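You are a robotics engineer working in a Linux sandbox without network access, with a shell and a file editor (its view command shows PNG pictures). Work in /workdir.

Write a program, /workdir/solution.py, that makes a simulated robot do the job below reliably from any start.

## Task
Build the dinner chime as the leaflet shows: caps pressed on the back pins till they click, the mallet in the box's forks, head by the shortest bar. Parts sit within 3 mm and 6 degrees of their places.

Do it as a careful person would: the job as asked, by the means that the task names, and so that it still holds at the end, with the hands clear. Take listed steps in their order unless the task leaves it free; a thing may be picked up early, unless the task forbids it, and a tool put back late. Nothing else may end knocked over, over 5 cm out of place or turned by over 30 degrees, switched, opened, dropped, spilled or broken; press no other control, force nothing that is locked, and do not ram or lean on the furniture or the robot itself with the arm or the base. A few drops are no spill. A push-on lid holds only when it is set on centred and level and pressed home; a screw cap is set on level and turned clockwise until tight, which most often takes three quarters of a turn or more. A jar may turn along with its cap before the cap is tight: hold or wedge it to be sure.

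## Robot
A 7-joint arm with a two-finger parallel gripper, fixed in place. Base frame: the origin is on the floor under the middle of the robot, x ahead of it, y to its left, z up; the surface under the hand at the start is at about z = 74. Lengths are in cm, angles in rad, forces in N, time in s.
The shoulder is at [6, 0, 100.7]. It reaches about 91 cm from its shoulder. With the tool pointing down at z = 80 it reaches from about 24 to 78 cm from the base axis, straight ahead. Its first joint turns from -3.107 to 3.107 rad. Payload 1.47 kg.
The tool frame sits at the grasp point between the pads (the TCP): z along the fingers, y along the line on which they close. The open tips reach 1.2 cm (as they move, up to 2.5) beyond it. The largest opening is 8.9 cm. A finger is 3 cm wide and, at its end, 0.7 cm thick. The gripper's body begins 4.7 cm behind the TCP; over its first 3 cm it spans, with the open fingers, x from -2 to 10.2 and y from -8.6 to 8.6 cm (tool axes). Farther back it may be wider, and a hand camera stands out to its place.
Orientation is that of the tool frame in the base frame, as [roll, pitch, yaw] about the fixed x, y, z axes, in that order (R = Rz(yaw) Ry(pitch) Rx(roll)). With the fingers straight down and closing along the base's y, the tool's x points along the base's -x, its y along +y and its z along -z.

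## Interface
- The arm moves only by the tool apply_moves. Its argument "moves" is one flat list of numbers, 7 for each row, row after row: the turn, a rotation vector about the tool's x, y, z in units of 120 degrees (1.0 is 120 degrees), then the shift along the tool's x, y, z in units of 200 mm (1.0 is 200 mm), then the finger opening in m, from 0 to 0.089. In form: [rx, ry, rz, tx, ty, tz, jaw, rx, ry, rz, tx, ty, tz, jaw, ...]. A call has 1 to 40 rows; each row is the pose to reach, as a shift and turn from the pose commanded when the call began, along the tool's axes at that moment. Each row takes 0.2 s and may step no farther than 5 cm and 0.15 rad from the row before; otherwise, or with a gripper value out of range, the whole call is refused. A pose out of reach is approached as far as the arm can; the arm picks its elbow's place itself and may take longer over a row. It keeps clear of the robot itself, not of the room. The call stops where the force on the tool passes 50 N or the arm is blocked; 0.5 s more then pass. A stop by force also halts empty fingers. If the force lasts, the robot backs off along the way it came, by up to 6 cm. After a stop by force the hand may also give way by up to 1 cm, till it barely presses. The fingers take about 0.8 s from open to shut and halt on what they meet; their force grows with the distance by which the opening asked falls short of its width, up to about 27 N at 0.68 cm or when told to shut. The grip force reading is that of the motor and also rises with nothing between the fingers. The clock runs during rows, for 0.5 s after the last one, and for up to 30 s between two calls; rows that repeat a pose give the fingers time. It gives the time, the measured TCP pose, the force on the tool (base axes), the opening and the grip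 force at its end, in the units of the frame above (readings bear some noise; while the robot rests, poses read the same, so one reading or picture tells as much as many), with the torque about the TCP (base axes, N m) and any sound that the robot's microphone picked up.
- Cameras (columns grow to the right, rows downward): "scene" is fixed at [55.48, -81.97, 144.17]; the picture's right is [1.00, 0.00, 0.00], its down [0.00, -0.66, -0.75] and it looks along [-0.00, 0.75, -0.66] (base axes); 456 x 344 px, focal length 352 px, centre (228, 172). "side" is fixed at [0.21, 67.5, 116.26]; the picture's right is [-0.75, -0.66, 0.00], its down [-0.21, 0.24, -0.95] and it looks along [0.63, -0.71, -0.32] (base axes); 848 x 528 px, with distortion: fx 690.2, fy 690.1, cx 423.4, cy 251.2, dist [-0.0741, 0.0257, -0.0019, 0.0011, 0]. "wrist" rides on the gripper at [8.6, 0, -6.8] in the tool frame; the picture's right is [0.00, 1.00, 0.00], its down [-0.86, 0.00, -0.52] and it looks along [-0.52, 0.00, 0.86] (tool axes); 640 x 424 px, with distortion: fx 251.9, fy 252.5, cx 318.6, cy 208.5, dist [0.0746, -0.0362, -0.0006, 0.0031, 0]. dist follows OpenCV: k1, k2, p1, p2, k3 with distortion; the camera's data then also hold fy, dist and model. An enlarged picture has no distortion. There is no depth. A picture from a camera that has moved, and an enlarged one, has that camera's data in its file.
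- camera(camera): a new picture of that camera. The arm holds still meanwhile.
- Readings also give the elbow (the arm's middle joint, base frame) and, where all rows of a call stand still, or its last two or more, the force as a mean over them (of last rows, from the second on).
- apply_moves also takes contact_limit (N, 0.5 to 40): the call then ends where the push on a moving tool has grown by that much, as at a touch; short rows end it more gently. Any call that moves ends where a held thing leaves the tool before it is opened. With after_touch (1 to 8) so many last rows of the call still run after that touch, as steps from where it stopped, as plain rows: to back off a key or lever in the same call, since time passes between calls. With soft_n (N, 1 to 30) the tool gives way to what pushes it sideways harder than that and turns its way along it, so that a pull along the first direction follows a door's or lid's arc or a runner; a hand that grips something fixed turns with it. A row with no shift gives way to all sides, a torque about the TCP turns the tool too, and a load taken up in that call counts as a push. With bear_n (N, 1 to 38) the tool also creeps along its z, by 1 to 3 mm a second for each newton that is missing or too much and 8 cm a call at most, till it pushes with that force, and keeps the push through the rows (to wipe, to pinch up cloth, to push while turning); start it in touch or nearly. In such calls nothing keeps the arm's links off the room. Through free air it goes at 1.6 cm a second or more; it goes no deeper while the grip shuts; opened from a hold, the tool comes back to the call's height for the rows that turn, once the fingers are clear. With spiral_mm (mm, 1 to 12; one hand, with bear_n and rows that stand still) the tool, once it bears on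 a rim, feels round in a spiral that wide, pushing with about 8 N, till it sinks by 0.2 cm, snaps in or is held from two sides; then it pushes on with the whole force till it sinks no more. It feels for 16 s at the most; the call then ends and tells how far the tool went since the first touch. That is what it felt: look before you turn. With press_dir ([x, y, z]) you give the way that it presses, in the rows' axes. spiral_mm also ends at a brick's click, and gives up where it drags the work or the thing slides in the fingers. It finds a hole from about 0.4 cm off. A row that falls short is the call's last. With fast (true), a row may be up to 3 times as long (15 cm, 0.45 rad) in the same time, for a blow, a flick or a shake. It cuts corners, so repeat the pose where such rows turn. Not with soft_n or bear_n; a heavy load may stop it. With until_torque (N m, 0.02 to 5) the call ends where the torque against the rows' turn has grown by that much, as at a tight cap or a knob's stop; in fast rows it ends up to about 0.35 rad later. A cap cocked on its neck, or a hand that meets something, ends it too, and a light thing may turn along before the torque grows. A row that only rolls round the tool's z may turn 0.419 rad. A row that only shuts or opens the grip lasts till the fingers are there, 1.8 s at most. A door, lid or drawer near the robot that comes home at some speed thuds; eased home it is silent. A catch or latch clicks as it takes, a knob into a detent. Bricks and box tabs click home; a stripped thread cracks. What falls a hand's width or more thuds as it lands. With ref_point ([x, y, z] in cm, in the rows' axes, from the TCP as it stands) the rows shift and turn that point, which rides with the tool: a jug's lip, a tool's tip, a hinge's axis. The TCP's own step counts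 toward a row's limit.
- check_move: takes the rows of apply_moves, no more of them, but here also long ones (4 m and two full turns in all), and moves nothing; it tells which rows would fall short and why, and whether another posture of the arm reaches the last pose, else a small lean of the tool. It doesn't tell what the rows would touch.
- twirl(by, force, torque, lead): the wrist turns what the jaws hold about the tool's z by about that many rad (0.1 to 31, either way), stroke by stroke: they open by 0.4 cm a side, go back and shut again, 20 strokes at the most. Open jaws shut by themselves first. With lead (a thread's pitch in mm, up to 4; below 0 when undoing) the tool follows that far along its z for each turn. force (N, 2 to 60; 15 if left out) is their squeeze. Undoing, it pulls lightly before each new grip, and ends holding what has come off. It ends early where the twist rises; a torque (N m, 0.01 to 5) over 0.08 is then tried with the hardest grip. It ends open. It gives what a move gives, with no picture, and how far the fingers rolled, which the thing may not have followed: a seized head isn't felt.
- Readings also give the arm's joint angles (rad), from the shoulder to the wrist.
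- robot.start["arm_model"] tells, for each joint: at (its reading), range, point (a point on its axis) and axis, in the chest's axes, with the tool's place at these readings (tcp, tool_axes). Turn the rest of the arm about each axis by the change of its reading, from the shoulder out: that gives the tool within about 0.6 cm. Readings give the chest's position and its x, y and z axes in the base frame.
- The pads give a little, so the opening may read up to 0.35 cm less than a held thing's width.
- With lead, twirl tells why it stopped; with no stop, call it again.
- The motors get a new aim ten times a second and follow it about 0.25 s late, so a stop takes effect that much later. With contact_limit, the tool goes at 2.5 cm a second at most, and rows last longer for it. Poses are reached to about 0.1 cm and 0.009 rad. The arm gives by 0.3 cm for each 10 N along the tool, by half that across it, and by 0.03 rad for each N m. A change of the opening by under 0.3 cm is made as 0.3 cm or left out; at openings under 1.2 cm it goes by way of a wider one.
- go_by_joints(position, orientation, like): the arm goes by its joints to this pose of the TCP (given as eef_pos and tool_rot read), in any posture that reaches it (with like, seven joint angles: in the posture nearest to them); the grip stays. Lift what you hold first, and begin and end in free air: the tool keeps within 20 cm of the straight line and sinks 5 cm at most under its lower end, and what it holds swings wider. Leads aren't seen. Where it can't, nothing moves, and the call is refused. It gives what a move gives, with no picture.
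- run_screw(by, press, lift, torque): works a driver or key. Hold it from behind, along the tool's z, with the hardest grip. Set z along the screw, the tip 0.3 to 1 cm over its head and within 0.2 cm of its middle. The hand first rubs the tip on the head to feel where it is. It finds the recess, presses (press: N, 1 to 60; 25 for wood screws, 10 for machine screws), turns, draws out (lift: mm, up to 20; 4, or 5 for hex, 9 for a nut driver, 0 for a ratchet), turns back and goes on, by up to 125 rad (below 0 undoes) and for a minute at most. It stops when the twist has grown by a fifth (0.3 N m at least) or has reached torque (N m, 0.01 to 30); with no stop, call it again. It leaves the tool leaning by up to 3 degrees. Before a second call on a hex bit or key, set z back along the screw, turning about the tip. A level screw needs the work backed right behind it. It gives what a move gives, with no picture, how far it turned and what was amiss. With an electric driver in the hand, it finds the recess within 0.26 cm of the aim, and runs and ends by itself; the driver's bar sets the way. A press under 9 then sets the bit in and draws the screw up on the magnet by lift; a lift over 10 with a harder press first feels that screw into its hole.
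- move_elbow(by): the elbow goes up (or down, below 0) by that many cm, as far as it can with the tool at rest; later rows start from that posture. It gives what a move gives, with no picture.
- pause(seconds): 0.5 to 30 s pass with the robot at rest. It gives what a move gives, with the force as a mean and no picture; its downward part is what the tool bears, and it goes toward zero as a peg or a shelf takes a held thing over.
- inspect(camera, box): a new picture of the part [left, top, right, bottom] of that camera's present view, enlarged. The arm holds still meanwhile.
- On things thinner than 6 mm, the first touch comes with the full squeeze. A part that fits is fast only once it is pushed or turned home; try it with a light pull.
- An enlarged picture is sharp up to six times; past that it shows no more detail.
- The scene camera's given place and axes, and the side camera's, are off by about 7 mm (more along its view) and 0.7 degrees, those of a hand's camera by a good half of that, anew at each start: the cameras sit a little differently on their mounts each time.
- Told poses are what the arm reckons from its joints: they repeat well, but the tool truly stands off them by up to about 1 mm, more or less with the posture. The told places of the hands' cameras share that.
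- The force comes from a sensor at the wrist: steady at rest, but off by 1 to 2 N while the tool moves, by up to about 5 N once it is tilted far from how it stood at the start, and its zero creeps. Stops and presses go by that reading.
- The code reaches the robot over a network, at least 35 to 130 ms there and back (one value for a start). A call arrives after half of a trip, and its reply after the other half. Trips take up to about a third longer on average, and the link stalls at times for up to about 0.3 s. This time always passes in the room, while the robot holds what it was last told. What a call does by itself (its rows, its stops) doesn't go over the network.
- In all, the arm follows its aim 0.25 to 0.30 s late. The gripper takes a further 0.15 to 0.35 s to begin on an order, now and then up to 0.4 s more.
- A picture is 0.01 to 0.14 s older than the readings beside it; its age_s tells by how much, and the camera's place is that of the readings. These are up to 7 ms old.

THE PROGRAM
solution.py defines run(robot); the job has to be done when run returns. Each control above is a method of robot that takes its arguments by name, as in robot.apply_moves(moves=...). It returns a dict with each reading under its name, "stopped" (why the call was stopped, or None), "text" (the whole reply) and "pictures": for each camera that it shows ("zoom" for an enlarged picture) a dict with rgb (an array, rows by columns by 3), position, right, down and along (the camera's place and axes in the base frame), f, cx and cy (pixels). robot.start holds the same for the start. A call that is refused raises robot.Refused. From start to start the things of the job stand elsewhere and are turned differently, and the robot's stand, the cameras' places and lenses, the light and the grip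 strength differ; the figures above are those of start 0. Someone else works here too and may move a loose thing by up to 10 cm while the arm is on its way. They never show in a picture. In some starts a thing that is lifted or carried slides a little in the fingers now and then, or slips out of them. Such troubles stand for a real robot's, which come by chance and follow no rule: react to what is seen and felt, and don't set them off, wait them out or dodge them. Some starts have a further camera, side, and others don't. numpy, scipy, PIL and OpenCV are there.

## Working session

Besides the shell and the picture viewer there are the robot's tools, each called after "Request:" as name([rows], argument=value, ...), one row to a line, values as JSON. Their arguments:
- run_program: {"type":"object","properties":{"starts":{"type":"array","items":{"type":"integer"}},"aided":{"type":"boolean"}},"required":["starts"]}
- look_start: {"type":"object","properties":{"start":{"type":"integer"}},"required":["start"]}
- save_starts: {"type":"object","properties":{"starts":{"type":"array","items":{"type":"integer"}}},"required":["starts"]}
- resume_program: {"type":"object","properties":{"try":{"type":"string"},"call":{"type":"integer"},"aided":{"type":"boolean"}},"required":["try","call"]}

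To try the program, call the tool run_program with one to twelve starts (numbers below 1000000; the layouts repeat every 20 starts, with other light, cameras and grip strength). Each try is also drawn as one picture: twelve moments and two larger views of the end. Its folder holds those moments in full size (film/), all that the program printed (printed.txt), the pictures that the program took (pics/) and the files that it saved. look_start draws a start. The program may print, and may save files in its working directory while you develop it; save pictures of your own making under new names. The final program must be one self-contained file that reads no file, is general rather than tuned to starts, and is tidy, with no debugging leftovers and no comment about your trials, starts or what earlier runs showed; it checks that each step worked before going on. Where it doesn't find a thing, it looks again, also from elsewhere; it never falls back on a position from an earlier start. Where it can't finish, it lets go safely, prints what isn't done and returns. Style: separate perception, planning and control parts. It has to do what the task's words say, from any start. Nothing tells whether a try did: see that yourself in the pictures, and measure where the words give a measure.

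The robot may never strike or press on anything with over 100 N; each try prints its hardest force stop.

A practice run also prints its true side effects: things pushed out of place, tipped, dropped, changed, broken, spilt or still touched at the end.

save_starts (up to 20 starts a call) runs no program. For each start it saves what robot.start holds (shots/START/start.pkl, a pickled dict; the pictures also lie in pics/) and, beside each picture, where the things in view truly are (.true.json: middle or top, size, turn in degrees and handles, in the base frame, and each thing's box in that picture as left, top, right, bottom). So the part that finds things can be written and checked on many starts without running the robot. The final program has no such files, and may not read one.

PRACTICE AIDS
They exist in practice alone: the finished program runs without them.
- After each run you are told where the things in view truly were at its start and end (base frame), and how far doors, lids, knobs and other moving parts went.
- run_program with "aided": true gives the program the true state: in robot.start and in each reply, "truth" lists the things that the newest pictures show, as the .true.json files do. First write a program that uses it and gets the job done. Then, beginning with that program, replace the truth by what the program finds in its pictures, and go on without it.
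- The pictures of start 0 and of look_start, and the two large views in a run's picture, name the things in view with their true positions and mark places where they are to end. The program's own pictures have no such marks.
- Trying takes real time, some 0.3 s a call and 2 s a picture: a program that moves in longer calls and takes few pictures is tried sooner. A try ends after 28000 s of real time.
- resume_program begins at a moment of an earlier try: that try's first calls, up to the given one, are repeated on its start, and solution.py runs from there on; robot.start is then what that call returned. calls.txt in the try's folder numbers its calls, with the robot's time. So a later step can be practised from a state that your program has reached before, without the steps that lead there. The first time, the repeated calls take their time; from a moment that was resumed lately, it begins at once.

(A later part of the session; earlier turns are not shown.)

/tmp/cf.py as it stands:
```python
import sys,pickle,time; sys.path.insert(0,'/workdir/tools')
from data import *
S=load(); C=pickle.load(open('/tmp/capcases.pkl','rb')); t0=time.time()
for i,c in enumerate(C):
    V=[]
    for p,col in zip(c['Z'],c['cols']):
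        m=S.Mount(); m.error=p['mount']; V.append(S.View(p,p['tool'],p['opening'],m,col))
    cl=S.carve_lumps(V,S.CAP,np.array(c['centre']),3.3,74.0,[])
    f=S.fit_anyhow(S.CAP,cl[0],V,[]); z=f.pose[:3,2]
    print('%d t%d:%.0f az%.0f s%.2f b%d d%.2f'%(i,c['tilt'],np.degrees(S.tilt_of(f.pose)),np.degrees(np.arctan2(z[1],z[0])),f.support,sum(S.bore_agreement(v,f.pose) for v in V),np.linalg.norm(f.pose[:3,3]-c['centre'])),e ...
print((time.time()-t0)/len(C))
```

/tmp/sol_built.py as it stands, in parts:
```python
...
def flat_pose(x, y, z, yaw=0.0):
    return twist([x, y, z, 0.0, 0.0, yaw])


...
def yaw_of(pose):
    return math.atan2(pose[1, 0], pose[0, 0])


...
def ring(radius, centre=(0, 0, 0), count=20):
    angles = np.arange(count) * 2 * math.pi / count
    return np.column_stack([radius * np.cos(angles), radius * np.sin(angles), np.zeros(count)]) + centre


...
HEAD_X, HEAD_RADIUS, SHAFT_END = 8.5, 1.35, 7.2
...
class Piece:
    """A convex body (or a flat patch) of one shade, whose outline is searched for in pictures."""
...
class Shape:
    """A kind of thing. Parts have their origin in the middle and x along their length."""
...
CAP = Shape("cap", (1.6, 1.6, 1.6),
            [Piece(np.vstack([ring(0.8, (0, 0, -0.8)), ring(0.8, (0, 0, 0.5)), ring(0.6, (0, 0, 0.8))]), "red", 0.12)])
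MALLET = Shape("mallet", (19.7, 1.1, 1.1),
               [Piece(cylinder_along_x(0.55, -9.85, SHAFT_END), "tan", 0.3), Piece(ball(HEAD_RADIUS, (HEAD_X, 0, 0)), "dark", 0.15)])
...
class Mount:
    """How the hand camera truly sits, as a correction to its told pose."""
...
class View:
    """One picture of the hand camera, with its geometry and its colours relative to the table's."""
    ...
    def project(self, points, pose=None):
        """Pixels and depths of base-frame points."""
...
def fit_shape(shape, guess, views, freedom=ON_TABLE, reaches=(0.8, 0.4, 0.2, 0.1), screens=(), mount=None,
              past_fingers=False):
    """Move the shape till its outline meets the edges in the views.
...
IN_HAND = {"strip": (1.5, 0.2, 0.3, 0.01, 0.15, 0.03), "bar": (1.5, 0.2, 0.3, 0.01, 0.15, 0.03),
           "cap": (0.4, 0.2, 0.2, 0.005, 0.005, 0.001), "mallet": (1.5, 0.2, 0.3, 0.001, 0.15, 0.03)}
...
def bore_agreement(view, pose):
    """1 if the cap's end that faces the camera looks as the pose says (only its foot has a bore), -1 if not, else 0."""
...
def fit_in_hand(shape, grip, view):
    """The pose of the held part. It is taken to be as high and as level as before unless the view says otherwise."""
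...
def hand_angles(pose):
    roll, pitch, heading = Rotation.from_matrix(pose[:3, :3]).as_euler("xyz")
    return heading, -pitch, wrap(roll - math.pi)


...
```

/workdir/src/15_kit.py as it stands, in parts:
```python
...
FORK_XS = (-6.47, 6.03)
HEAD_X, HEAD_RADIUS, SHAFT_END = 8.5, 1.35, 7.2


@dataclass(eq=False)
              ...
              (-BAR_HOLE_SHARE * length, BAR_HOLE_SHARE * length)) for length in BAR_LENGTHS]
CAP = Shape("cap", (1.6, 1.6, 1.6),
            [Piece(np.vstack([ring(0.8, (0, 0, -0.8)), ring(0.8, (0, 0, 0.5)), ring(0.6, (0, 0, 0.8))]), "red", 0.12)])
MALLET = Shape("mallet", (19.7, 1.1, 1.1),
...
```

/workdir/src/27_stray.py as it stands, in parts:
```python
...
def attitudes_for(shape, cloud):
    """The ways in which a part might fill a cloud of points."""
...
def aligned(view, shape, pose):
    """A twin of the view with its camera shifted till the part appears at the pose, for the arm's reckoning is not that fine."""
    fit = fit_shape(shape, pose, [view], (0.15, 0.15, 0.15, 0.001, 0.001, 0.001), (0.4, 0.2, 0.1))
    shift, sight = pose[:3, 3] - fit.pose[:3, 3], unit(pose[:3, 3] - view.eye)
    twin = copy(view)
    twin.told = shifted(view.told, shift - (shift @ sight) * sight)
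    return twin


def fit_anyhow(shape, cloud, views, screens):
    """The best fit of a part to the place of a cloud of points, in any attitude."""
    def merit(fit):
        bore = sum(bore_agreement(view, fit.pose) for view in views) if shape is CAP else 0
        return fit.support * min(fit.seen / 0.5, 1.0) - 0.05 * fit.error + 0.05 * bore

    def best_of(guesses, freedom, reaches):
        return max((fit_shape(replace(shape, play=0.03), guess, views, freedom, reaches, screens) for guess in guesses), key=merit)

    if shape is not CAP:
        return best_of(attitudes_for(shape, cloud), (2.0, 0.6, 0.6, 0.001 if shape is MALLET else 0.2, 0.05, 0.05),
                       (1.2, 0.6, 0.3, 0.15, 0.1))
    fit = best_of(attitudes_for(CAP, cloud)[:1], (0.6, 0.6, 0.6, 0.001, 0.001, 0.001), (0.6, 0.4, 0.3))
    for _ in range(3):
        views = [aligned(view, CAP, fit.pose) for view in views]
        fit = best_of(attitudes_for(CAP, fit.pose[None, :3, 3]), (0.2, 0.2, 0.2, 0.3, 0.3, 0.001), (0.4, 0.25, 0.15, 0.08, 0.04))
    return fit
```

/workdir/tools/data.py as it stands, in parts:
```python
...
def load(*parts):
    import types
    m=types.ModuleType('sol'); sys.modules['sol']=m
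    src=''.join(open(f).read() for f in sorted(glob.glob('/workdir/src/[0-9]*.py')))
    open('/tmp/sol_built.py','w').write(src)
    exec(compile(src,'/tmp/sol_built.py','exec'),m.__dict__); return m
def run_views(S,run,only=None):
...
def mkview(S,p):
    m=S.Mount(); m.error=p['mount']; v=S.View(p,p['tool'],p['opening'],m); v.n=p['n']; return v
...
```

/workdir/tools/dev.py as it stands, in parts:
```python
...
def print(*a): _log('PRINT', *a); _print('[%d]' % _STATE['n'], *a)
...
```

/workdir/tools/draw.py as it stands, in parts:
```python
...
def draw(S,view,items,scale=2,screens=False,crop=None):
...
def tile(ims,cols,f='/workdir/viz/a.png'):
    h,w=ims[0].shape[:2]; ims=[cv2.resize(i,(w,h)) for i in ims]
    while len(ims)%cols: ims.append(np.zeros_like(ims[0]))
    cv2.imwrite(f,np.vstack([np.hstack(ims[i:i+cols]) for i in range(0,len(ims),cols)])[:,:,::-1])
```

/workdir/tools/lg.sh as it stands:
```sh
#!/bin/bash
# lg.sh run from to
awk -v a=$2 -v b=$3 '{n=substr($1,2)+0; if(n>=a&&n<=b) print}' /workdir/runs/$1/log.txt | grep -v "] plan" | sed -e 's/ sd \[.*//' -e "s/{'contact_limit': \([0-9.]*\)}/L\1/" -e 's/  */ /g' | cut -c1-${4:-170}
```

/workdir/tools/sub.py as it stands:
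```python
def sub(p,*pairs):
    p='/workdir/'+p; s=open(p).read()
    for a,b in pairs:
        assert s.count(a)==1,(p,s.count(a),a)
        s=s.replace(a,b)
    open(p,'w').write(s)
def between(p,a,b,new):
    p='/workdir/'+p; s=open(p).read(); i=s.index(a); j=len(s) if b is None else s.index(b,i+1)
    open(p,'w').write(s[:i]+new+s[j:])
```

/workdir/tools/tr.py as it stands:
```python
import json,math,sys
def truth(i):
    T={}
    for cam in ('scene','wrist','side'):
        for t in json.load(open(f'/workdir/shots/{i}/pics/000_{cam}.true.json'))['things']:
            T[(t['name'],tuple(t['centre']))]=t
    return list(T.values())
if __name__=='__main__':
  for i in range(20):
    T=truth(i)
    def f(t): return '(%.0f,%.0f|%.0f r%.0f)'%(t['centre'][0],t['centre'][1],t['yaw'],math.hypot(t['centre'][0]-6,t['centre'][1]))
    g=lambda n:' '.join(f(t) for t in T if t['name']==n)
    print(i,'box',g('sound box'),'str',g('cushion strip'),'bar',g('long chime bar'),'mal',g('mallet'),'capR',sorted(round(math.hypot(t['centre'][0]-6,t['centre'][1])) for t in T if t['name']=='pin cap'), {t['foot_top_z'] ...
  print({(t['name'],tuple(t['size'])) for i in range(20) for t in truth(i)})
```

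```bash
cd /workdir && grep -n "^CAP\|^HEAD_X" src/*.py | cut -c1-60; cat > /tmp/e.py <<'E'
from sub import *
between('src/27_stray.py','def fit_anyhow',None,'''def fit_anyhow(shape, cloud, views, screens):
    """The best fit of a part to the place of a cloud of points, in any attitude."""
    def fit_from(guess):
        if shape is not CAP:
            freedom = (2.0, 0.6, 0.6, 0.001 if shape is MALLET else 0.2, 0.05, 0.05)
            return fit_shape(shape, guess, views, freedom, (1.2, 0.6, 0.3, 0.15, 0.1), screens)
        twins, pose = views, guess
        for reaches in ((0.6, 0.3), (0.25, 0.15)):
            pose = fit_shape(CAP, pose, twins, (0.6, 0.6, 0.6, 0.1, 0.1, 0.001), reaches, screens).pose
            twins = [aligned(view, CAP, pose) for view in views]
        return fit_shape(CAP, pose, twins, (0.2, 0.2, 0.2, 0.2, 0.2, 0.001), (0.15, 0.08, 0.04), screens)

    def merit(fit):
        wrong_ends = sum(bore_agreement(view, fit.pose) < 0 for view in views) if shape is CAP else 0
        return fit.support * min(fit.seen / 0.5, 1.0) - 0.05 * fit.error - 0.1 * wrong_ends

    return max(map(fit_from, attitudes_for(shape, cloud)), key=merit)
''')
sub('src/27_stray.py',('(0.4, 0.2, 0.1))\n    shift','(0.3, 0.12))\n    shift'))
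import glob
f=[p for p in glob.glob('/workdir/src/[0-9]*.py') if 'ring(0.6, (0, 0, 0.8))' in open(p).read()][0].replace('/workdir/','')
sub(f,('''CAP = Shape("cap", (1.6, 1.6, 1.6),
            [Piece(np.vstack([ring(0.8, (0, 0, -0.8)), ring(0.8, (0, 0, 0.5)), ring(0.6, (0, 0, 0.8))]), "red", 0.12)])''',
'''CAP = Shape("cap", (1.6, 1.6, 1.6), [Piece(np.vstack([ring(radius, (0, 0, z)) for radius, z in CAP_PROFILE]), "red", 0.12)])'''),
('HEAD_X, HEAD_RADIUS, SHAFT_END = 8.5, 1.35, 7.2\n','HEAD_X, HEAD_RADIUS, SHAFT_END = 8.5, 1.35, 7.2\nCAP_PROFILE = ((0.76, -0.8), (0.8, -0.75), (0.8, 0.47), (0.65, 0.7), (0.3, 0.8))\n'))
E
PYTHONPATH=tools python /tmp/e.py; python /tmp/cf.py
```

```text
src/15_kit.py:18:HEAD_X, HEAD_RADIUS, SHAFT_END = 8.5, 1.35,
src/15_kit.py:51:CAP = Shape("cap", (1.6, 1.6, 1.6),
src/40_plan.py:35:CAP_TURNING_STYLE = GraspStyle((-0.58, -0.
0 t87:86 az91 s0.82 b1 d0.13 | 1 t0:1 az-9 s0.94 b3 d0.15 | 2 t90:88 az-129 s0.81 b1 d0.13 | 3 t0:1 az10 s0.97 b3 d0.15 | 4 t0:0 az-23 s0.96 b3 d0.14 | 5 t0:1 az-8 s0.92 b3 d0.14 | 6 t0:1 az50 s0.90 b3 d0.11 | 7 t0:1 az-56 s0.93 b3 d0.10 | 8 t0:1 az9 s0.94 b3 d0.19 | 9 t90:89 az106 s0.90 b1 d0.12 | 10 t0:0 az142 s0.95 b3 d0.11 | 11 t87:85 az-134 s0.90 b1 d0.14 | 12 t90:91 az153 s0.90 b2 d0.12 | 13 t0:0 az134 s0.96 b3 d0.17 | 14 t0:1 az-21 s0.95 b3 d0.16 | 15 t0:1 az38 s0.90 b3 d0.18 | 16 t180:180 az112 s0.92 b3 d0.21 | 17 t0:1 az5 s0.96 b3 d0.21 | 18 t0:2 az55 s0.80 b3 d0.26 | 19 t0:1 az36 s0.75 b3 d0.29 | 20 t0:0 az6 s0.94 b3 d0.30 | 21 t0:1 az-12 s0.93 b3 d0.23 | 22 t0:1 az68 s0.84 b3 d0.29 | 23 t0:1 az-13 s0.84 b3 d0.14 | 24 t0:1 az25 s0.88 b3 d0.20 | 25 t0:1 az8 s0.94 b3 d0.19 | 26 t87:83 az-179 s0.86 b1 d0.11 | 27 t0:0 az37 s0.94 b3 d0.15 | 28 t0:2 az77 s0.85 b3 d0.22 | 29 t87:88 az-74 s0.91 b1 d0.13 | 30 t0:0 az25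 s0.93 b3 d0.17 | 31 t0:0 az28 s0.84 b3 d0.18 | 32 t0:1 az-32 s0.85 b3 d0.22 | 33 t180:179 az157 s0.88 b3 d0.18 | 34 t87:84 az163 s0.98 b1 d0.17 | 35 t180:179 az154 s0.91 b3 d0.16 | 36 t87:87 az11 s0.85 b-1 d0.14 | 37 t0:1 az-25 s0.91 b3 d0.16 | 38 t87:85 az69 s0.85 b1 d0.16 | 39 t90:88 az172 s0.94 b1 d0.14 | 40 t87:85 az60 s0.84 b1 d0.19 | 41 t0:1 az-6 s0.93 b3 d0.19 | 42 t90:93 az-79 s0.92 b1 d0.12 | 1.3633713611336642
```

```bash
cd /workdir && tools/lg.sh 016_start49 292 310 190 | grep -v "update\|lumps"; grep "^\[292.*plan" runs/016_start49/log.txt | cut -c1-200; tools/lg.sh 016_start49 473 480 250;  tools/lg.sh 016_start49 411 432 190
```

```text
[292 454s] anyhow (63.24 -17.64 74.93|9.1 86.7 170.9) tilt 87 sup 0.82 seen 1.00 err 0.89
[292 454s] TRUE pin cap [63.1, -17.6, 74.8] tilt 87 yaw -115.0
[292 454s] -- take
[293 460s] apply 6 [62.56, -17.38, 87.0] F [-1.7, -0.3, 0.0] o 4.87 g 0.0 J 0.3 2.3 0.4 -0.4 -0.4 e126 
[295 460s] follow cap (63.19 -17.66 74.74|-0.0 -0.0 1.1) <-0.05 -0.02 0.00|-0.0 -0.0 1.1> sup 0.84 seen 1.00 err 0.50
[296 464s] apply 17 L6.0 [62.34, -17.46, 79.85] F [-1.7, -0.5, 0.1] o 2.88 g 0.1 J 0.3 2.3 0.3 -0.5 -0.4 e123 
[297 464s] follow cap (63.21 -17.66 74.74|-0.0 -0.0 -0.3) <0.02 -0.00 -0.00|-0.0 -0.0 -0.3> sup 1.00 seen 1.00 err 0.40
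[298 465s] apply 2 L6.0 [62.42, -17.36, 79.19] F [-1.7, -0.5, -0.2] o 2.88 g 0.0 J 0.3 2.3 0.3 -0.6 -0.4 e122 
[299 467s] apply 8 L4.0 [62.44, -17.39, 76.86] F [-1.7, -0.2, -0.9] o 2.88 g 0.0 J 0.3 2.3 0.3 -0.6 -0.4 e121 
[300 469s] apply 1 [62.48, -17.46, 77.0] F [-1.5, -0.2, 0.2] o 1.6 g 27.8 J 0.3 2.3 0.3 -0.6 -0.4 e121 
[301 471s] apply 6 L10.0 [62.47, -17.49, 79.52] F [-1.6, -0.5, -0.1] o 1.6 g 28.2 J 0.3 2.3 0.3 -0.5 -0.4 e122 
[301 471s] -- put_down
[302 472s] apply 4 [62.44, -17.41, 86.86] F [-1.9, -0.4, -0.1] o 1.6 g 28.1 J 0.3 2.3 0.4 -0.3 -0.4 e127 
[303 474s] apply 8 [53.72, -14.8, 101.9] F [-1.8, -0.4, -0.3] o 1.6 g 27.4 J 0.3 2.6 0.5 0.1 -0.3 e130 
[304 476s] go_by 0 {'position': [53.77850541999595, -14.738195949010091, 101.94], 'orientation': [3.141592653589793, -0.2617993877991494, -0.29920845148305053], 'like': [-0.29920845148305053
[305 479s] apply 9 [64.14, -17.76, 86.85] F [0.4, -0.2, 0.2] o 1.6 g 28.5 J 0.0 1.3 -0.0 1.3 0.0 e119 
[306 483s] apply 17 L4.0 [64.14, -17.85, 78.56] F [0.3, -0.4, 0.2] o 1.6 g 28.5 J 0.0 1.4 -0.0 1.1 0.0 e117 
[307 486s] apply 11 L3.0 [64.02, -17.77, 76.68] F [0.5, -0.1, 0.2] o 1.11 g 25.3 J 0.0 1.4 -0.0 1.1 -0.0 e116 stopped in row 11: TOUCH
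[308 487s] apply 1 [64.1, -17.84, 76.75] F [0.4, -0.4, 0.3] o 2.56 g 0.1 J 0.0 1.4 -0.0 1.1 -0.0 e116 
[309 490s] apply 13 [64.13, -17.8, 86.93] F [0.4, -0.4, 0.2] o 2.56 g 0.0 J 0.0 1.3 0.0 1.3 -0.0 e119 
[309 490s] -- examine cap [ 62.78 -17.41 75.05]
[310 492s] apply 6 [54.52, -24.22, 88.73] F [-0.7, -0.1, 0.1] o 8.88 g 0.0 J -0.0 2.2 0.1 0.4 -0.3 e129 
[292 454s] plan cap (63.24 -17.64 74.74|-161.8 90.0 0.0) None
[292 454s] plan cap (63.24 -17.64 74.74|-161.8 90.0 0.0) ('c6.7', array([-18.17,  45.  ,   0.  ]), 't-1 s38.1', '(-1.05 0.00 2.16|-180.0 -45.0 -180.0)')
[473 740s] apply 5 L10.0 [59.12, -23.18, 79.45] F [0.5, -0.3, 0.6] o 1.6 g 27.5 J 0.0 1.8 -0.4 0.8 -1.3 e122 
[473 740s] -- put_down
[474 741s] apply 4 [59.17, -23.2, 86.95] F [0.6, -0.2, 0.4] o 1.6 g 28.3 J 0.0 1.7 -0.3 1.0 -1.3 e124 
[475 745s] apply 18 [61.77, -23.32, 86.94] F [-1.5, 0.0, 0.8] o 1.6 g 27.9 J 0.4 2.0 2.5 0.2 -2.8 e126 
[476 749s] apply 6 [62.08, -23.42, 86.92] F [-1.9, -0.2, 0.3] o 1.6 g 27.5 J -1.3 2.2 2.9 0.7 -1.9 e114 
[477 753s] apply 19 L4.0 [62.29, -23.33, 78.34] F [-2.1, -0.2, 0.1] o 1.6 g 27.3 J -1.2 2.2 3.1 0.8 -1.5 e97 out of reach, approached as far as the arm can: row 19 (row 19: joint 5 at its end (1 is at the shoulder); short by 0.5 cm and 0.017 rad)
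[478 755s] apply 13 L3.0 [62.33, -23.31, 77.78] F [-2.1, 0.0, 0.2] o 1.6 g 27.9 J -1.2 2.2 3.1 0.8 -1.5 e97 out of reach, approached as far as the arm can: row 5 (row 5: joint 5 at its end (1 is at the shoulder); short by 0.3 cm and 0.017 rad)
[479 756s] apply 1 [62.32, -23.32, 77.76] F [-1.8, 0.0, 0.2] o 2.56 g 0.0 J -1.2 2.2 3.1 0.8 -1.5 e97 
[480 759s] apply 12 [62.31, -23.32, 86.89] F [-2.1, -0.2, -0.2] o 2.6 g 0.0 J -1.4 2.3 2.8 0.9 -1.4 e102 
[480 759s] -- examine cap [ 64.07 -24.15 74.86]
[411 651s] apply 4 [62.62, -17.63, 86.93] F [-0.7, 0.0, 0.2] o 1.55 g 28.3 J -0.0 1.9 0.2 0.6 -0.4 e126 
[412 654s] apply 11 [69.9, 5.71, 86.94] F [-0.7, 0.1, 0.3] o 1.55 g 28.2 J 0.1 1.7 0.0 0.7 -0.2 e124 
[414 654s] in_hand cap (-0.78 0.05 2.12|-179.8 -15.0 -0.9) <-0.16 -0.05 0.00|-0.0 -0.0 0.0> sup 0.43 seen 1.00 err 0.55
[414 654s] TRUE pin cap in tool [-0.66 -0.06 1.93] est-true [-0.03 -0.13 -0.22] tilt 1 est 0.2
[414 654s] fit_box box (63.75 2.66 78.40|-0.0 0.0 -87.7) <-0.01 -0.05 0.06|-0.0 0.0 0.1> sup 0.92 seen 0.38 err 0.69
[415 656s] apply 7 L6.0 [69.95, 5.85, 84.75] F [-0.6, 0.0, 0.6] o 1.55 g 27.5 J 0.1 1.7 0.0 0.6 -0.2 e123 
[417 656s] in_hand cap (-0.78 0.06 2.11|-179.8 -15.0 -0.9) <-0.00 -0.01 -0.00|0.0 0.0 -0.0> sup 0.51 seen 1.00 err 0.70
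[417 656s] TRUE pin cap in tool [-0.62 -0.01 1.98] est-true [-0.09 -0.11 -0.17] tilt 1 est 0.2
[417 656s] fit_box box (63.78 2.65 78.43|-0.0 0.0 -87.6) <0.01 0.02 0.09|-0.0 0.0 0.0> sup 0.95 seen 0.34 err 0.81
[418 658s] apply 3 [69.98, 5.85, 84.49] F [-0.5, 0.0, 0.7] o 1.55 g 28.1 J 0.1 1.7 0.0 0.6 -0.2 e123 
[419 660s] apply 9 L4.0 [69.96, 5.82, 83.66] F [-2.5, -0.3, 0.0] o 1.55 g 28.0 J 0.1 1.7 0.0 0.6 -0.2 e123 stopped in row 7: TOUCH
[419 660s] -- press_home
[420 661s] apply 3 L8.0 [70.01, 5.83, 83.78] F [-2.2, 0.0, 1.2] o 1.55 g 28.5 J 0.1 1.7 0.0 0.6 -0.2 e123 stopped in row 3: TOUCH
[421 662s] apply 5 L12.0 [69.94, 5.83, 83.13] F [-6.7, -0.7, 6.3] o 1.55 g 28.1 J 0.1 1.7 0.0 0.6 -0.2 e123 
[422 664s] apply 5 [70.05, 5.92, 84.51] F [-0.5, 0.2, 0.5] o 1.55 g 28.2 J 0.1 1.7 0.0 0.6 -0.2 e123 
[423 665s] apply 3 L6.0 [70.02, 5.76, 84.77] F [-0.7, 0.2, 0.4] o 1.55 g 27.8 J 0.1 1.7 0.0 0.6 -0.2 e123 
[425 665s] in_hand cap (-0.76 0.06 2.11|-179.8 -15.0 -0.9) <0.01 0.01 -0.00|0.0 -0.0 -0.0> sup 0.46 seen 1.00 err 0.72
[425 665s] TRUE pin cap in tool [-0.64 -0.08 1.98] est-true [-0.04 -0.16 -0.16] tilt 1 est 0.2
[425 665s] fit_box box (63.79 2.68 78.42|-0.0 0.0 -87.6) <-0.02 0.02 0.08|-0.0 0.0 0.0> sup 0.94 seen 0.34 err 0.81
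[426 667s] apply 3 [70.05, 5.86, 84.52] F [-0.3, 0.0, 0.5] o 1.55 g 27.4 J 0.1 1.7 0.0 0.6 -0.2 e123 
[427 669s] apply 9 L4.0 [70.07, 5.86, 83.98] F [-0.7, 0.1, 1.3] o 1.55 g 28.0 J 0.1 1.7 0.0 0.6 -0.2 e123 stopped in row 6: TOUCH
[428 671s] apply 6 {'bear_n': 6.0, 'press_dir': [-0.26383892804613573, 0.0015362200515310967, 0.9645655291764366]} [70.11, 5.89, 83.96] F [-0.3, 0.1, 5.8] o 1.55 g 27.3 J 0.1 1.7 0.0 0.6 -0.
[429 674s] apply 3 {'bear_n': 6.0, 'press_dir': [-0.26865844373383974, 0.0003923705148266704, 0.9632354263916428], 'spiral_mm': 5} [69.87, 5.8, 83.16] F [-0.7, 0.1, 1.9] o 1.55 g 27.9 J 0.1 
[429 674s] -- press_home
[430 676s] apply 3 L8.0 [69.88, 5.8, 83.16] F [-1.1, 0.0, 1.7] o 1.55 g 27.4 J 0.1 1.8 0.0 0.6 -0.2 e123 stopped in row 3: TOUCH
[431 678s] apply 5 L12.0 [69.86, 5.81, 83.04] F [0.1, 0.2, 1.3] o 1.55 g 27.6 J 0.1 1.8 0.0 0.6 -0.2 e123 heard: snap / stopped in row 5: TOUCH
[432 679s] apply 1 [69.85, 5.81, 83.03] F [-0.4, 0.1, 0.6] o 2.56 g 0.1 J 0.1 1.8 0.0 0.6 -0.2 e123 
```

```bash
cd /workdir && cat > /tmp/ic_collect.py <<'E'
import sys,pickle,glob; sys.path.insert(0,'/workdir/tools')
from data import *
S=load(); out=[]
for run in sorted(glob.glob('/workdir/runs/009_*')+glob.glob('/workdir/runs/01[36789]_*')+glob.glob('/workdir/runs/0[2-9]?_*')):
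    name=run.split('/')[-1]
    try: P=run_views(S,name,lambda p:p['holding'] is not None and p['holding'][0]<2)
    except Exception as e: continue
    last=None
    for q,p in zip(P,P[1:]):
        if p['zoom'] and not q['zoom'] and p['truth']:
            g=(p['tool']@p['grip'])[:3,3]; t=min(p['truth'],key=lambda t:np.linalg.norm(np.array(t['centre'])-g))
            if t['name']=='pin cap' and np.linalg.norm(np.array(t['centre'])-g)<1.5 and (last is None or p['n']-last>5):
                out.append(dict(run=name,p=p,col=mkview(S,q).table_colour,true=np.array(t['centre']),tilt=t['tilt']))
            last=p['n']
pickle.dump(out,open('/tmp/inhand.pkl','wb')); print(len(out))
E
python /tmp/ic_collect.py; cat > /tmp/ic.py <<'E'
import sys,pickle; sys.path.insert(0,'/workdir/tools')
from data import *
S=load(); C=pickle.load(open('/tmp/inhand.pkl','rb')); R=[]
for i,c in enumerate(C):
    p=c['p']; m=S.Mount(); m.error=p['mount']; v=S.View(p,p['tool'],p['opening'],m,c['col'])
    g=p['tool']@p['grip']; f=S.fit_in_hand(S.CAP,p['grip'],v)
    free=S.fit_shape(S.CAP,f.pose,[v],S.IN_HAND['cap'],(0.5,0.3,0.15,0.08,0.04),past_fingers=True)
    h=S.flat_pose(0,0,0,S.yaw_of(p['tool']))[:3,:3]
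    R.append([*((g[:3,3]-c['true'])@h),*((f.pose[:3,3]-c['true'])@h),f.support,*((free.pose[:3,3]-c['true'])@h),free.support,np.degrees(S.hand_angles(p['tool'])[1])])
R=np.array(R); np.set_printoptions(precision=2,suppress=True,linewidth=200)
print('mean',R.mean(0)); print('sd  ',R.std(0))
for i in np.flatnonzero((np.abs(R[:,3:5]).max(1)>0.13)|(abs(R[:,5])>0.2)|(R[:,6]<0.6)): print(i,C[i]['run'],C[i]['p']['n'],R[i])
E
python /tmp/ic.py
```

```text
67
mean [-0.05 -0.02 -0.01 -0.02 -0.04  0.06  0.61  0.02 -0.04  0.11  0.61 16.75]
sd   [0.13 0.06 0.1  0.11 0.07 0.12 0.08 0.11 0.07 0.17 0.1  7.96]
1 009_start41 159 [-0.13 -0.01 -0.15  0.   -0.07  0.17  0.56  0.01 -0.07  0.19  0.56 14.83]
2 009_start41 185 [-0.14 -0.03  0.06 -0.04 -0.08  0.23  0.66 -0.03 -0.08  0.24  0.66 15.29]
5 009_start45 148 [-0.15 -0.1  -0.02 -0.17 -0.12 -0.02  0.61 -0.05 -0.12  0.15  0.7  15.12]
6 009_start45 170 [-0.25 -0.16 -0.08 -0.19 -0.19 -0.08  0.59 -0.1  -0.18  0.12  0.59 14.87]
7 009_start45 192 [-0.2  -0.1   0.   -0.07 -0.12  0.18  0.57 -0.06 -0.12  0.18  0.58  8.16]
8 009_start45 230 [-0.16  0.05  0.02 -0.25  0.02  0.02  0.66 -0.28  0.02 -0.27  0.31  8.01]
9 009_start46 153 [ 0.05 -0.04 -0.01  0.02 -0.08 -0.01  0.58  0.13 -0.08  0.15  0.67 15.07]
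10 009_start46 180 [ 0.03 -0.04 -0.04 -0.06 -0.08 -0.04  0.58  0.08 -0.08  0.15  0.67 14.75]
11 009_start46 202 [ 0.06 -0.   -0.02  0.04 -0.04 -0.02  0.52 -0.05 -0.04 -0.26  0.41 30.06]
15 009_start50 203 [-0.15  0.06 -0.07 -0.05  0.09  0.12  0.59 -0.05  0.08  0.13  0.61 15.13]
16 009_start50 240 [-0.23  0.03 -0.07 -0.08  0.1  -0.07  0.31  0.1   0.09  0.33  0.41 15.06]
17 009_start50 249 [ -0.37   0.01  -0.1   -0.36   0.01  -0.1    0.44  -0.17   0.02   0.05   0.48 -13.15]
19 009_start51 162 [-0.1   0.03 -0.05 -0.08  0.06 -0.05  0.56  0.07  0.05  0.17  0.67 14.91]
20 009_start51 184 [-0.08  0.07 -0.04 -0.01  0.09 -0.04  0.58  0.13  0.1   0.15  0.67 14.93]
21 009_start51 206 [-0.03  0.03 -0.12 -0.01  0.06 -0.12  0.53 -0.12  0.05 -0.4   0.47 30.05]
22 009_start51 215 [ 0.32 -0.16  0.17  0.13  0.04  0.17  0.73 -0.01  0.05 -0.18  0.41 28.52]
23 009_start52 147 [-0.02  0.06  0.08  0.11  0.06  0.26  0.66  0.11  0.06  0.26  0.66 15.1 ]
24 009_start52 169 [-0.03  0.04  0.07  0.11  0.03  0.29  0.61  0.12  0.03  0.31  0.61 14.95]
25 009_start52 192 [-0.05 -0.01 -0.06  0.11 -0.    0.23  0.72  0.12 -0.01  0.24  0.7  15.16]
27 009_start53 150 [-0.08  0.02 -0.06 -0.16 -0.1  -0.05  0.55  0.02 -0.07  0.2   0.63 14.99]
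29 009_start53 194 [-0.11  0.03 -0.02 -0.13 -0.07 -0.02  0.63 -0.24 -0.06 -0.28  0.44 30.21]
31 009_start54 161 [-0.04 -0.07 -0.03  0.05 -0.14  0.23  0.68  0.05 -0.14  0.24  0.68 22.03]
32 009_start54 183 [ 0.02 -0.03 -0.01  0.13 -0.1   0.19  0.64  0.14 -0.1   0.2   0.64 14.8 ]
33 009_start54 205 [-0.04 -0.08 -0.09  0.1  -0.15  0.17  0.75  0.11 -0.15  0.17  0.77 15.29]
34 009_start54 227 [ 0.17 -0.03  0.04  0.06 -0.1   0.04  0.55 -0.07 -0.11 -0.32  0.42 30.12]
39 013_start46 162 [ 0.09  0.04 -0.07 -0.04 -0.01 -0.07  0.55  0.15 -0.02  0.19  0.56 15.32]
40 013_start46 242 [ 0.12 -0.02 -0.12  0.02 -0.07 -0.12  0.58  0.2  -0.07  0.12  0.61 15.01]
43 013_start62 253 [ 0.04 -0.01  0.03  0.07  0.01  0.03  0.59  0.11  0.01  0.09  0.56 15.05]
44 013_start62 308 [-0.09  0.05 -0.06 -0.03  0.05 -0.06  0.45  0.08  0.06  0.12  0.55  8.08]
46 016_start41 197 [-0.09  0.02  0.05  0.01 -0.05  0.17  0.58  0.02 -0.05  0.18  0.58 15.42]
47 016_start41 376 [-0.13 -0.01 -0.05 -0.21 -0.06 -0.05  0.61 -0.03 -0.08  0.21  0.75 14.91]
50 016_start45 851 [-0.04 -0.04  0.43 -0.09 -0.06  0.28  0.61 -0.08 -0.06  0.29  0.63 14.88]
51 016_start45 864 [-0.21 -0.12  0.01 -0.13 -0.09  0.01  0.48  0.02 -0.07  0.36  0.54 14.98]
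52 016_start45 918 [ 0.23 -0.09  0.17  0.17 -0.11  0.17  0.61  0.21 -0.11  0.23  0.59 14.91]
53 016_start45 971 [ 0.09 -0.09  0.13  0.18 -0.11  0.32  0.56  0.18 -0.12  0.32  0.56 14.94]
54 016_start45 1024 [ 0.21 -0.09  0.23  0.15 -0.11  0.23  0.64  0.17 -0.11  0.27  0.62 15.12]
56 016_start46 232 [-0.13 -0.14  0.03 -0.07 -0.22  0.03  0.6  -0.17 -0.19 -0.18  0.58 21.75]
57 016_start46 285 [ 0.02 -0.01 -0.    0.12 -0.07  0.15  0.58  0.12 -0.07  0.16  0.58 14.93]
61 016_start47 656 [ 0.02  0.04 -0.08  0.01  0.08 -0.08  0.57  0.15  0.09  0.13  0.71  7.78]
63 016_start49 414 [ 0.1  -0.06 -0.22 -0.1  -0.13 -0.22  0.54  0.19 -0.14  0.15  0.57 15.01]
64 016_start49 425 [-0.1  -0.15 -0.16 -0.12 -0.15 -0.16  0.52  0.15 -0.16  0.18  0.54 14.91]
65 016_start49 514 [ 0.09 -0.05 -0.1   0.05 -0.12 -0.1   0.56 -0.03 -0.12 -0.33  0.56 36.14]
```

```bash
cd /workdir && cat > /tmp/iv.py <<'E'
import sys,pickle; sys.path.insert(0,'/workdir/tools')
from data import *; from draw import *
S=load(); C=pickle.load(open('/tmp/inhand.pkl','rb')); ims=[]
for i in map(int,sys.argv[1:]):
    c=C[i]; p=c['p']; m=S.Mount(); m.error=p['mount']; v=S.View(p,p['tool'],p['opening'],m,c['col']); v.screens=[]
    f=S.fit_in_hand(S.CAP,p['grip'],v); u,w=v.project(f.pose[None,:3,3])[0][0].astype(int)
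    ims.append(draw(S,v,[(S.CAP,f.pose)],2,crop=(u-100,w-100,u+100,w+100)))
tile(ims,3)
E
python /tmp/iv.py 1 10 21 24 43 63
```

```text
(no output)
```

View /workdir/viz/a.png

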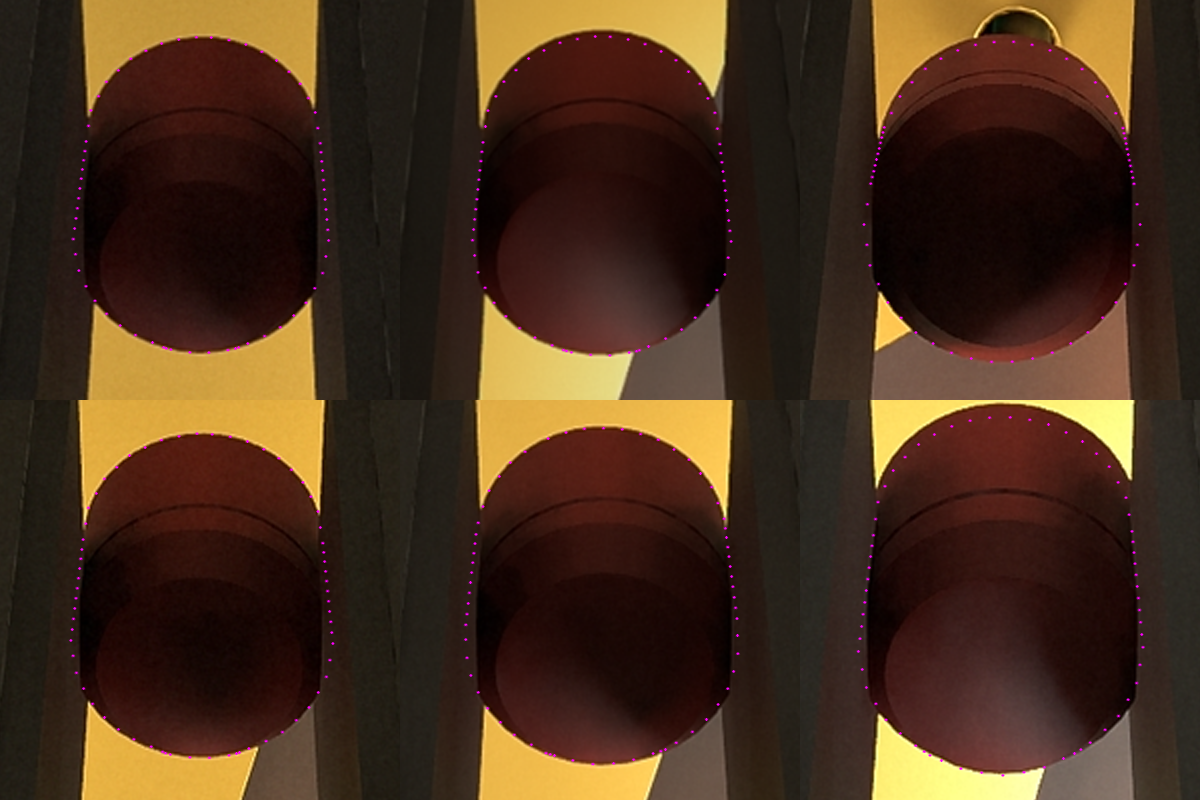

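```bash
cd /workdir && cat > /tmp/ic2.py <<'E'
import sys,pickle; sys.path.insert(0,'/workdir/tools')
from data import *
S=load(); C=pickle.load(open('/tmp/inhand.pkl','rb')); V=[]
for c in C:
    p=c['p']; m=S.Mount(); m.error=p['mount']; V.append(S.View(p,p['tool'],p['opening'],m,c['col']))
np.set_printoptions(precision=2,suppress=True,linewidth=200)
for prof in (((0.8,-0.8),(0.8,0.5),(0.6,0.8)),((0.8,-0.8),(0.8,0.5),(0.64,0.8)),((0.76,-0.8),(0.8,-0.76),(0.8,0.5),(0.64,0.8)),((0.8,-0.8),(0.8,0.55),(0.62,0.8))):
    S.CAP.pieces[0].points=np.vstack([S.ring(r,(0,0,z)) for r,z in prof]); R=[]
    for c,v in zip(C,V):
        p=c['p']; f=S.fit_in_hand(S.CAP,p['grip'],v)
        free=S.fit_shape(S.CAP,f.pose,[v],S.IN_HAND['cap'],(0.5,0.3,0.15,0.08,0.04),past_fingers=True)
        h=S.flat_pose(0,0,0,S.yaw_of(p['tool']))[:3,:3]
        R.append([*((f.pose[:3,3]-c['true'])@h),f.support,f.error,*((free.pose[:3,3]-c['true'])@h),free.support])
    R=np.array(R); print(prof); print(' mean',R.mean(0)); print(' sd  ',R.std(0))
E
python /tmp/ic2.py
```

```text
((0.8, -0.8), (0.8, 0.5), (0.6, 0.8))
 mean [-0.07 -0.04 -0.03  0.7   0.59 -0.08 -0.04 -0.05  0.69]
 sd   [0.1  0.07 0.08 0.11 0.07 0.1  0.07 0.13 0.14]
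((0.8, -0.8), (0.8, 0.5), (0.64, 0.8))
 mean [-0.08 -0.04 -0.05  0.64  0.61 -0.12 -0.04 -0.13  0.63]
 sd   [0.11 0.08 0.1  0.1  0.08 0.11 0.07 0.12 0.11]
((0.76, -0.8), (0.8, -0.76), (0.8, 0.5), (0.64, 0.8))
 mean [-0.05 -0.04 -0.02  0.61  0.61 -0.07 -0.04 -0.07  0.6 ]
 sd   [0.11 0.08 0.1  0.1  0.08 0.11 0.07 0.14 0.11]
((0.8, -0.8), (0.8, 0.55), (0.62, 0.8))
 mean [-0.1  -0.04 -0.1   0.74  0.58 -0.13 -0.04 -0.16  0.71]
 sd   [0.11 0.08 0.08 0.1  0.09 0.11 0.08 0.12 0.13]
```

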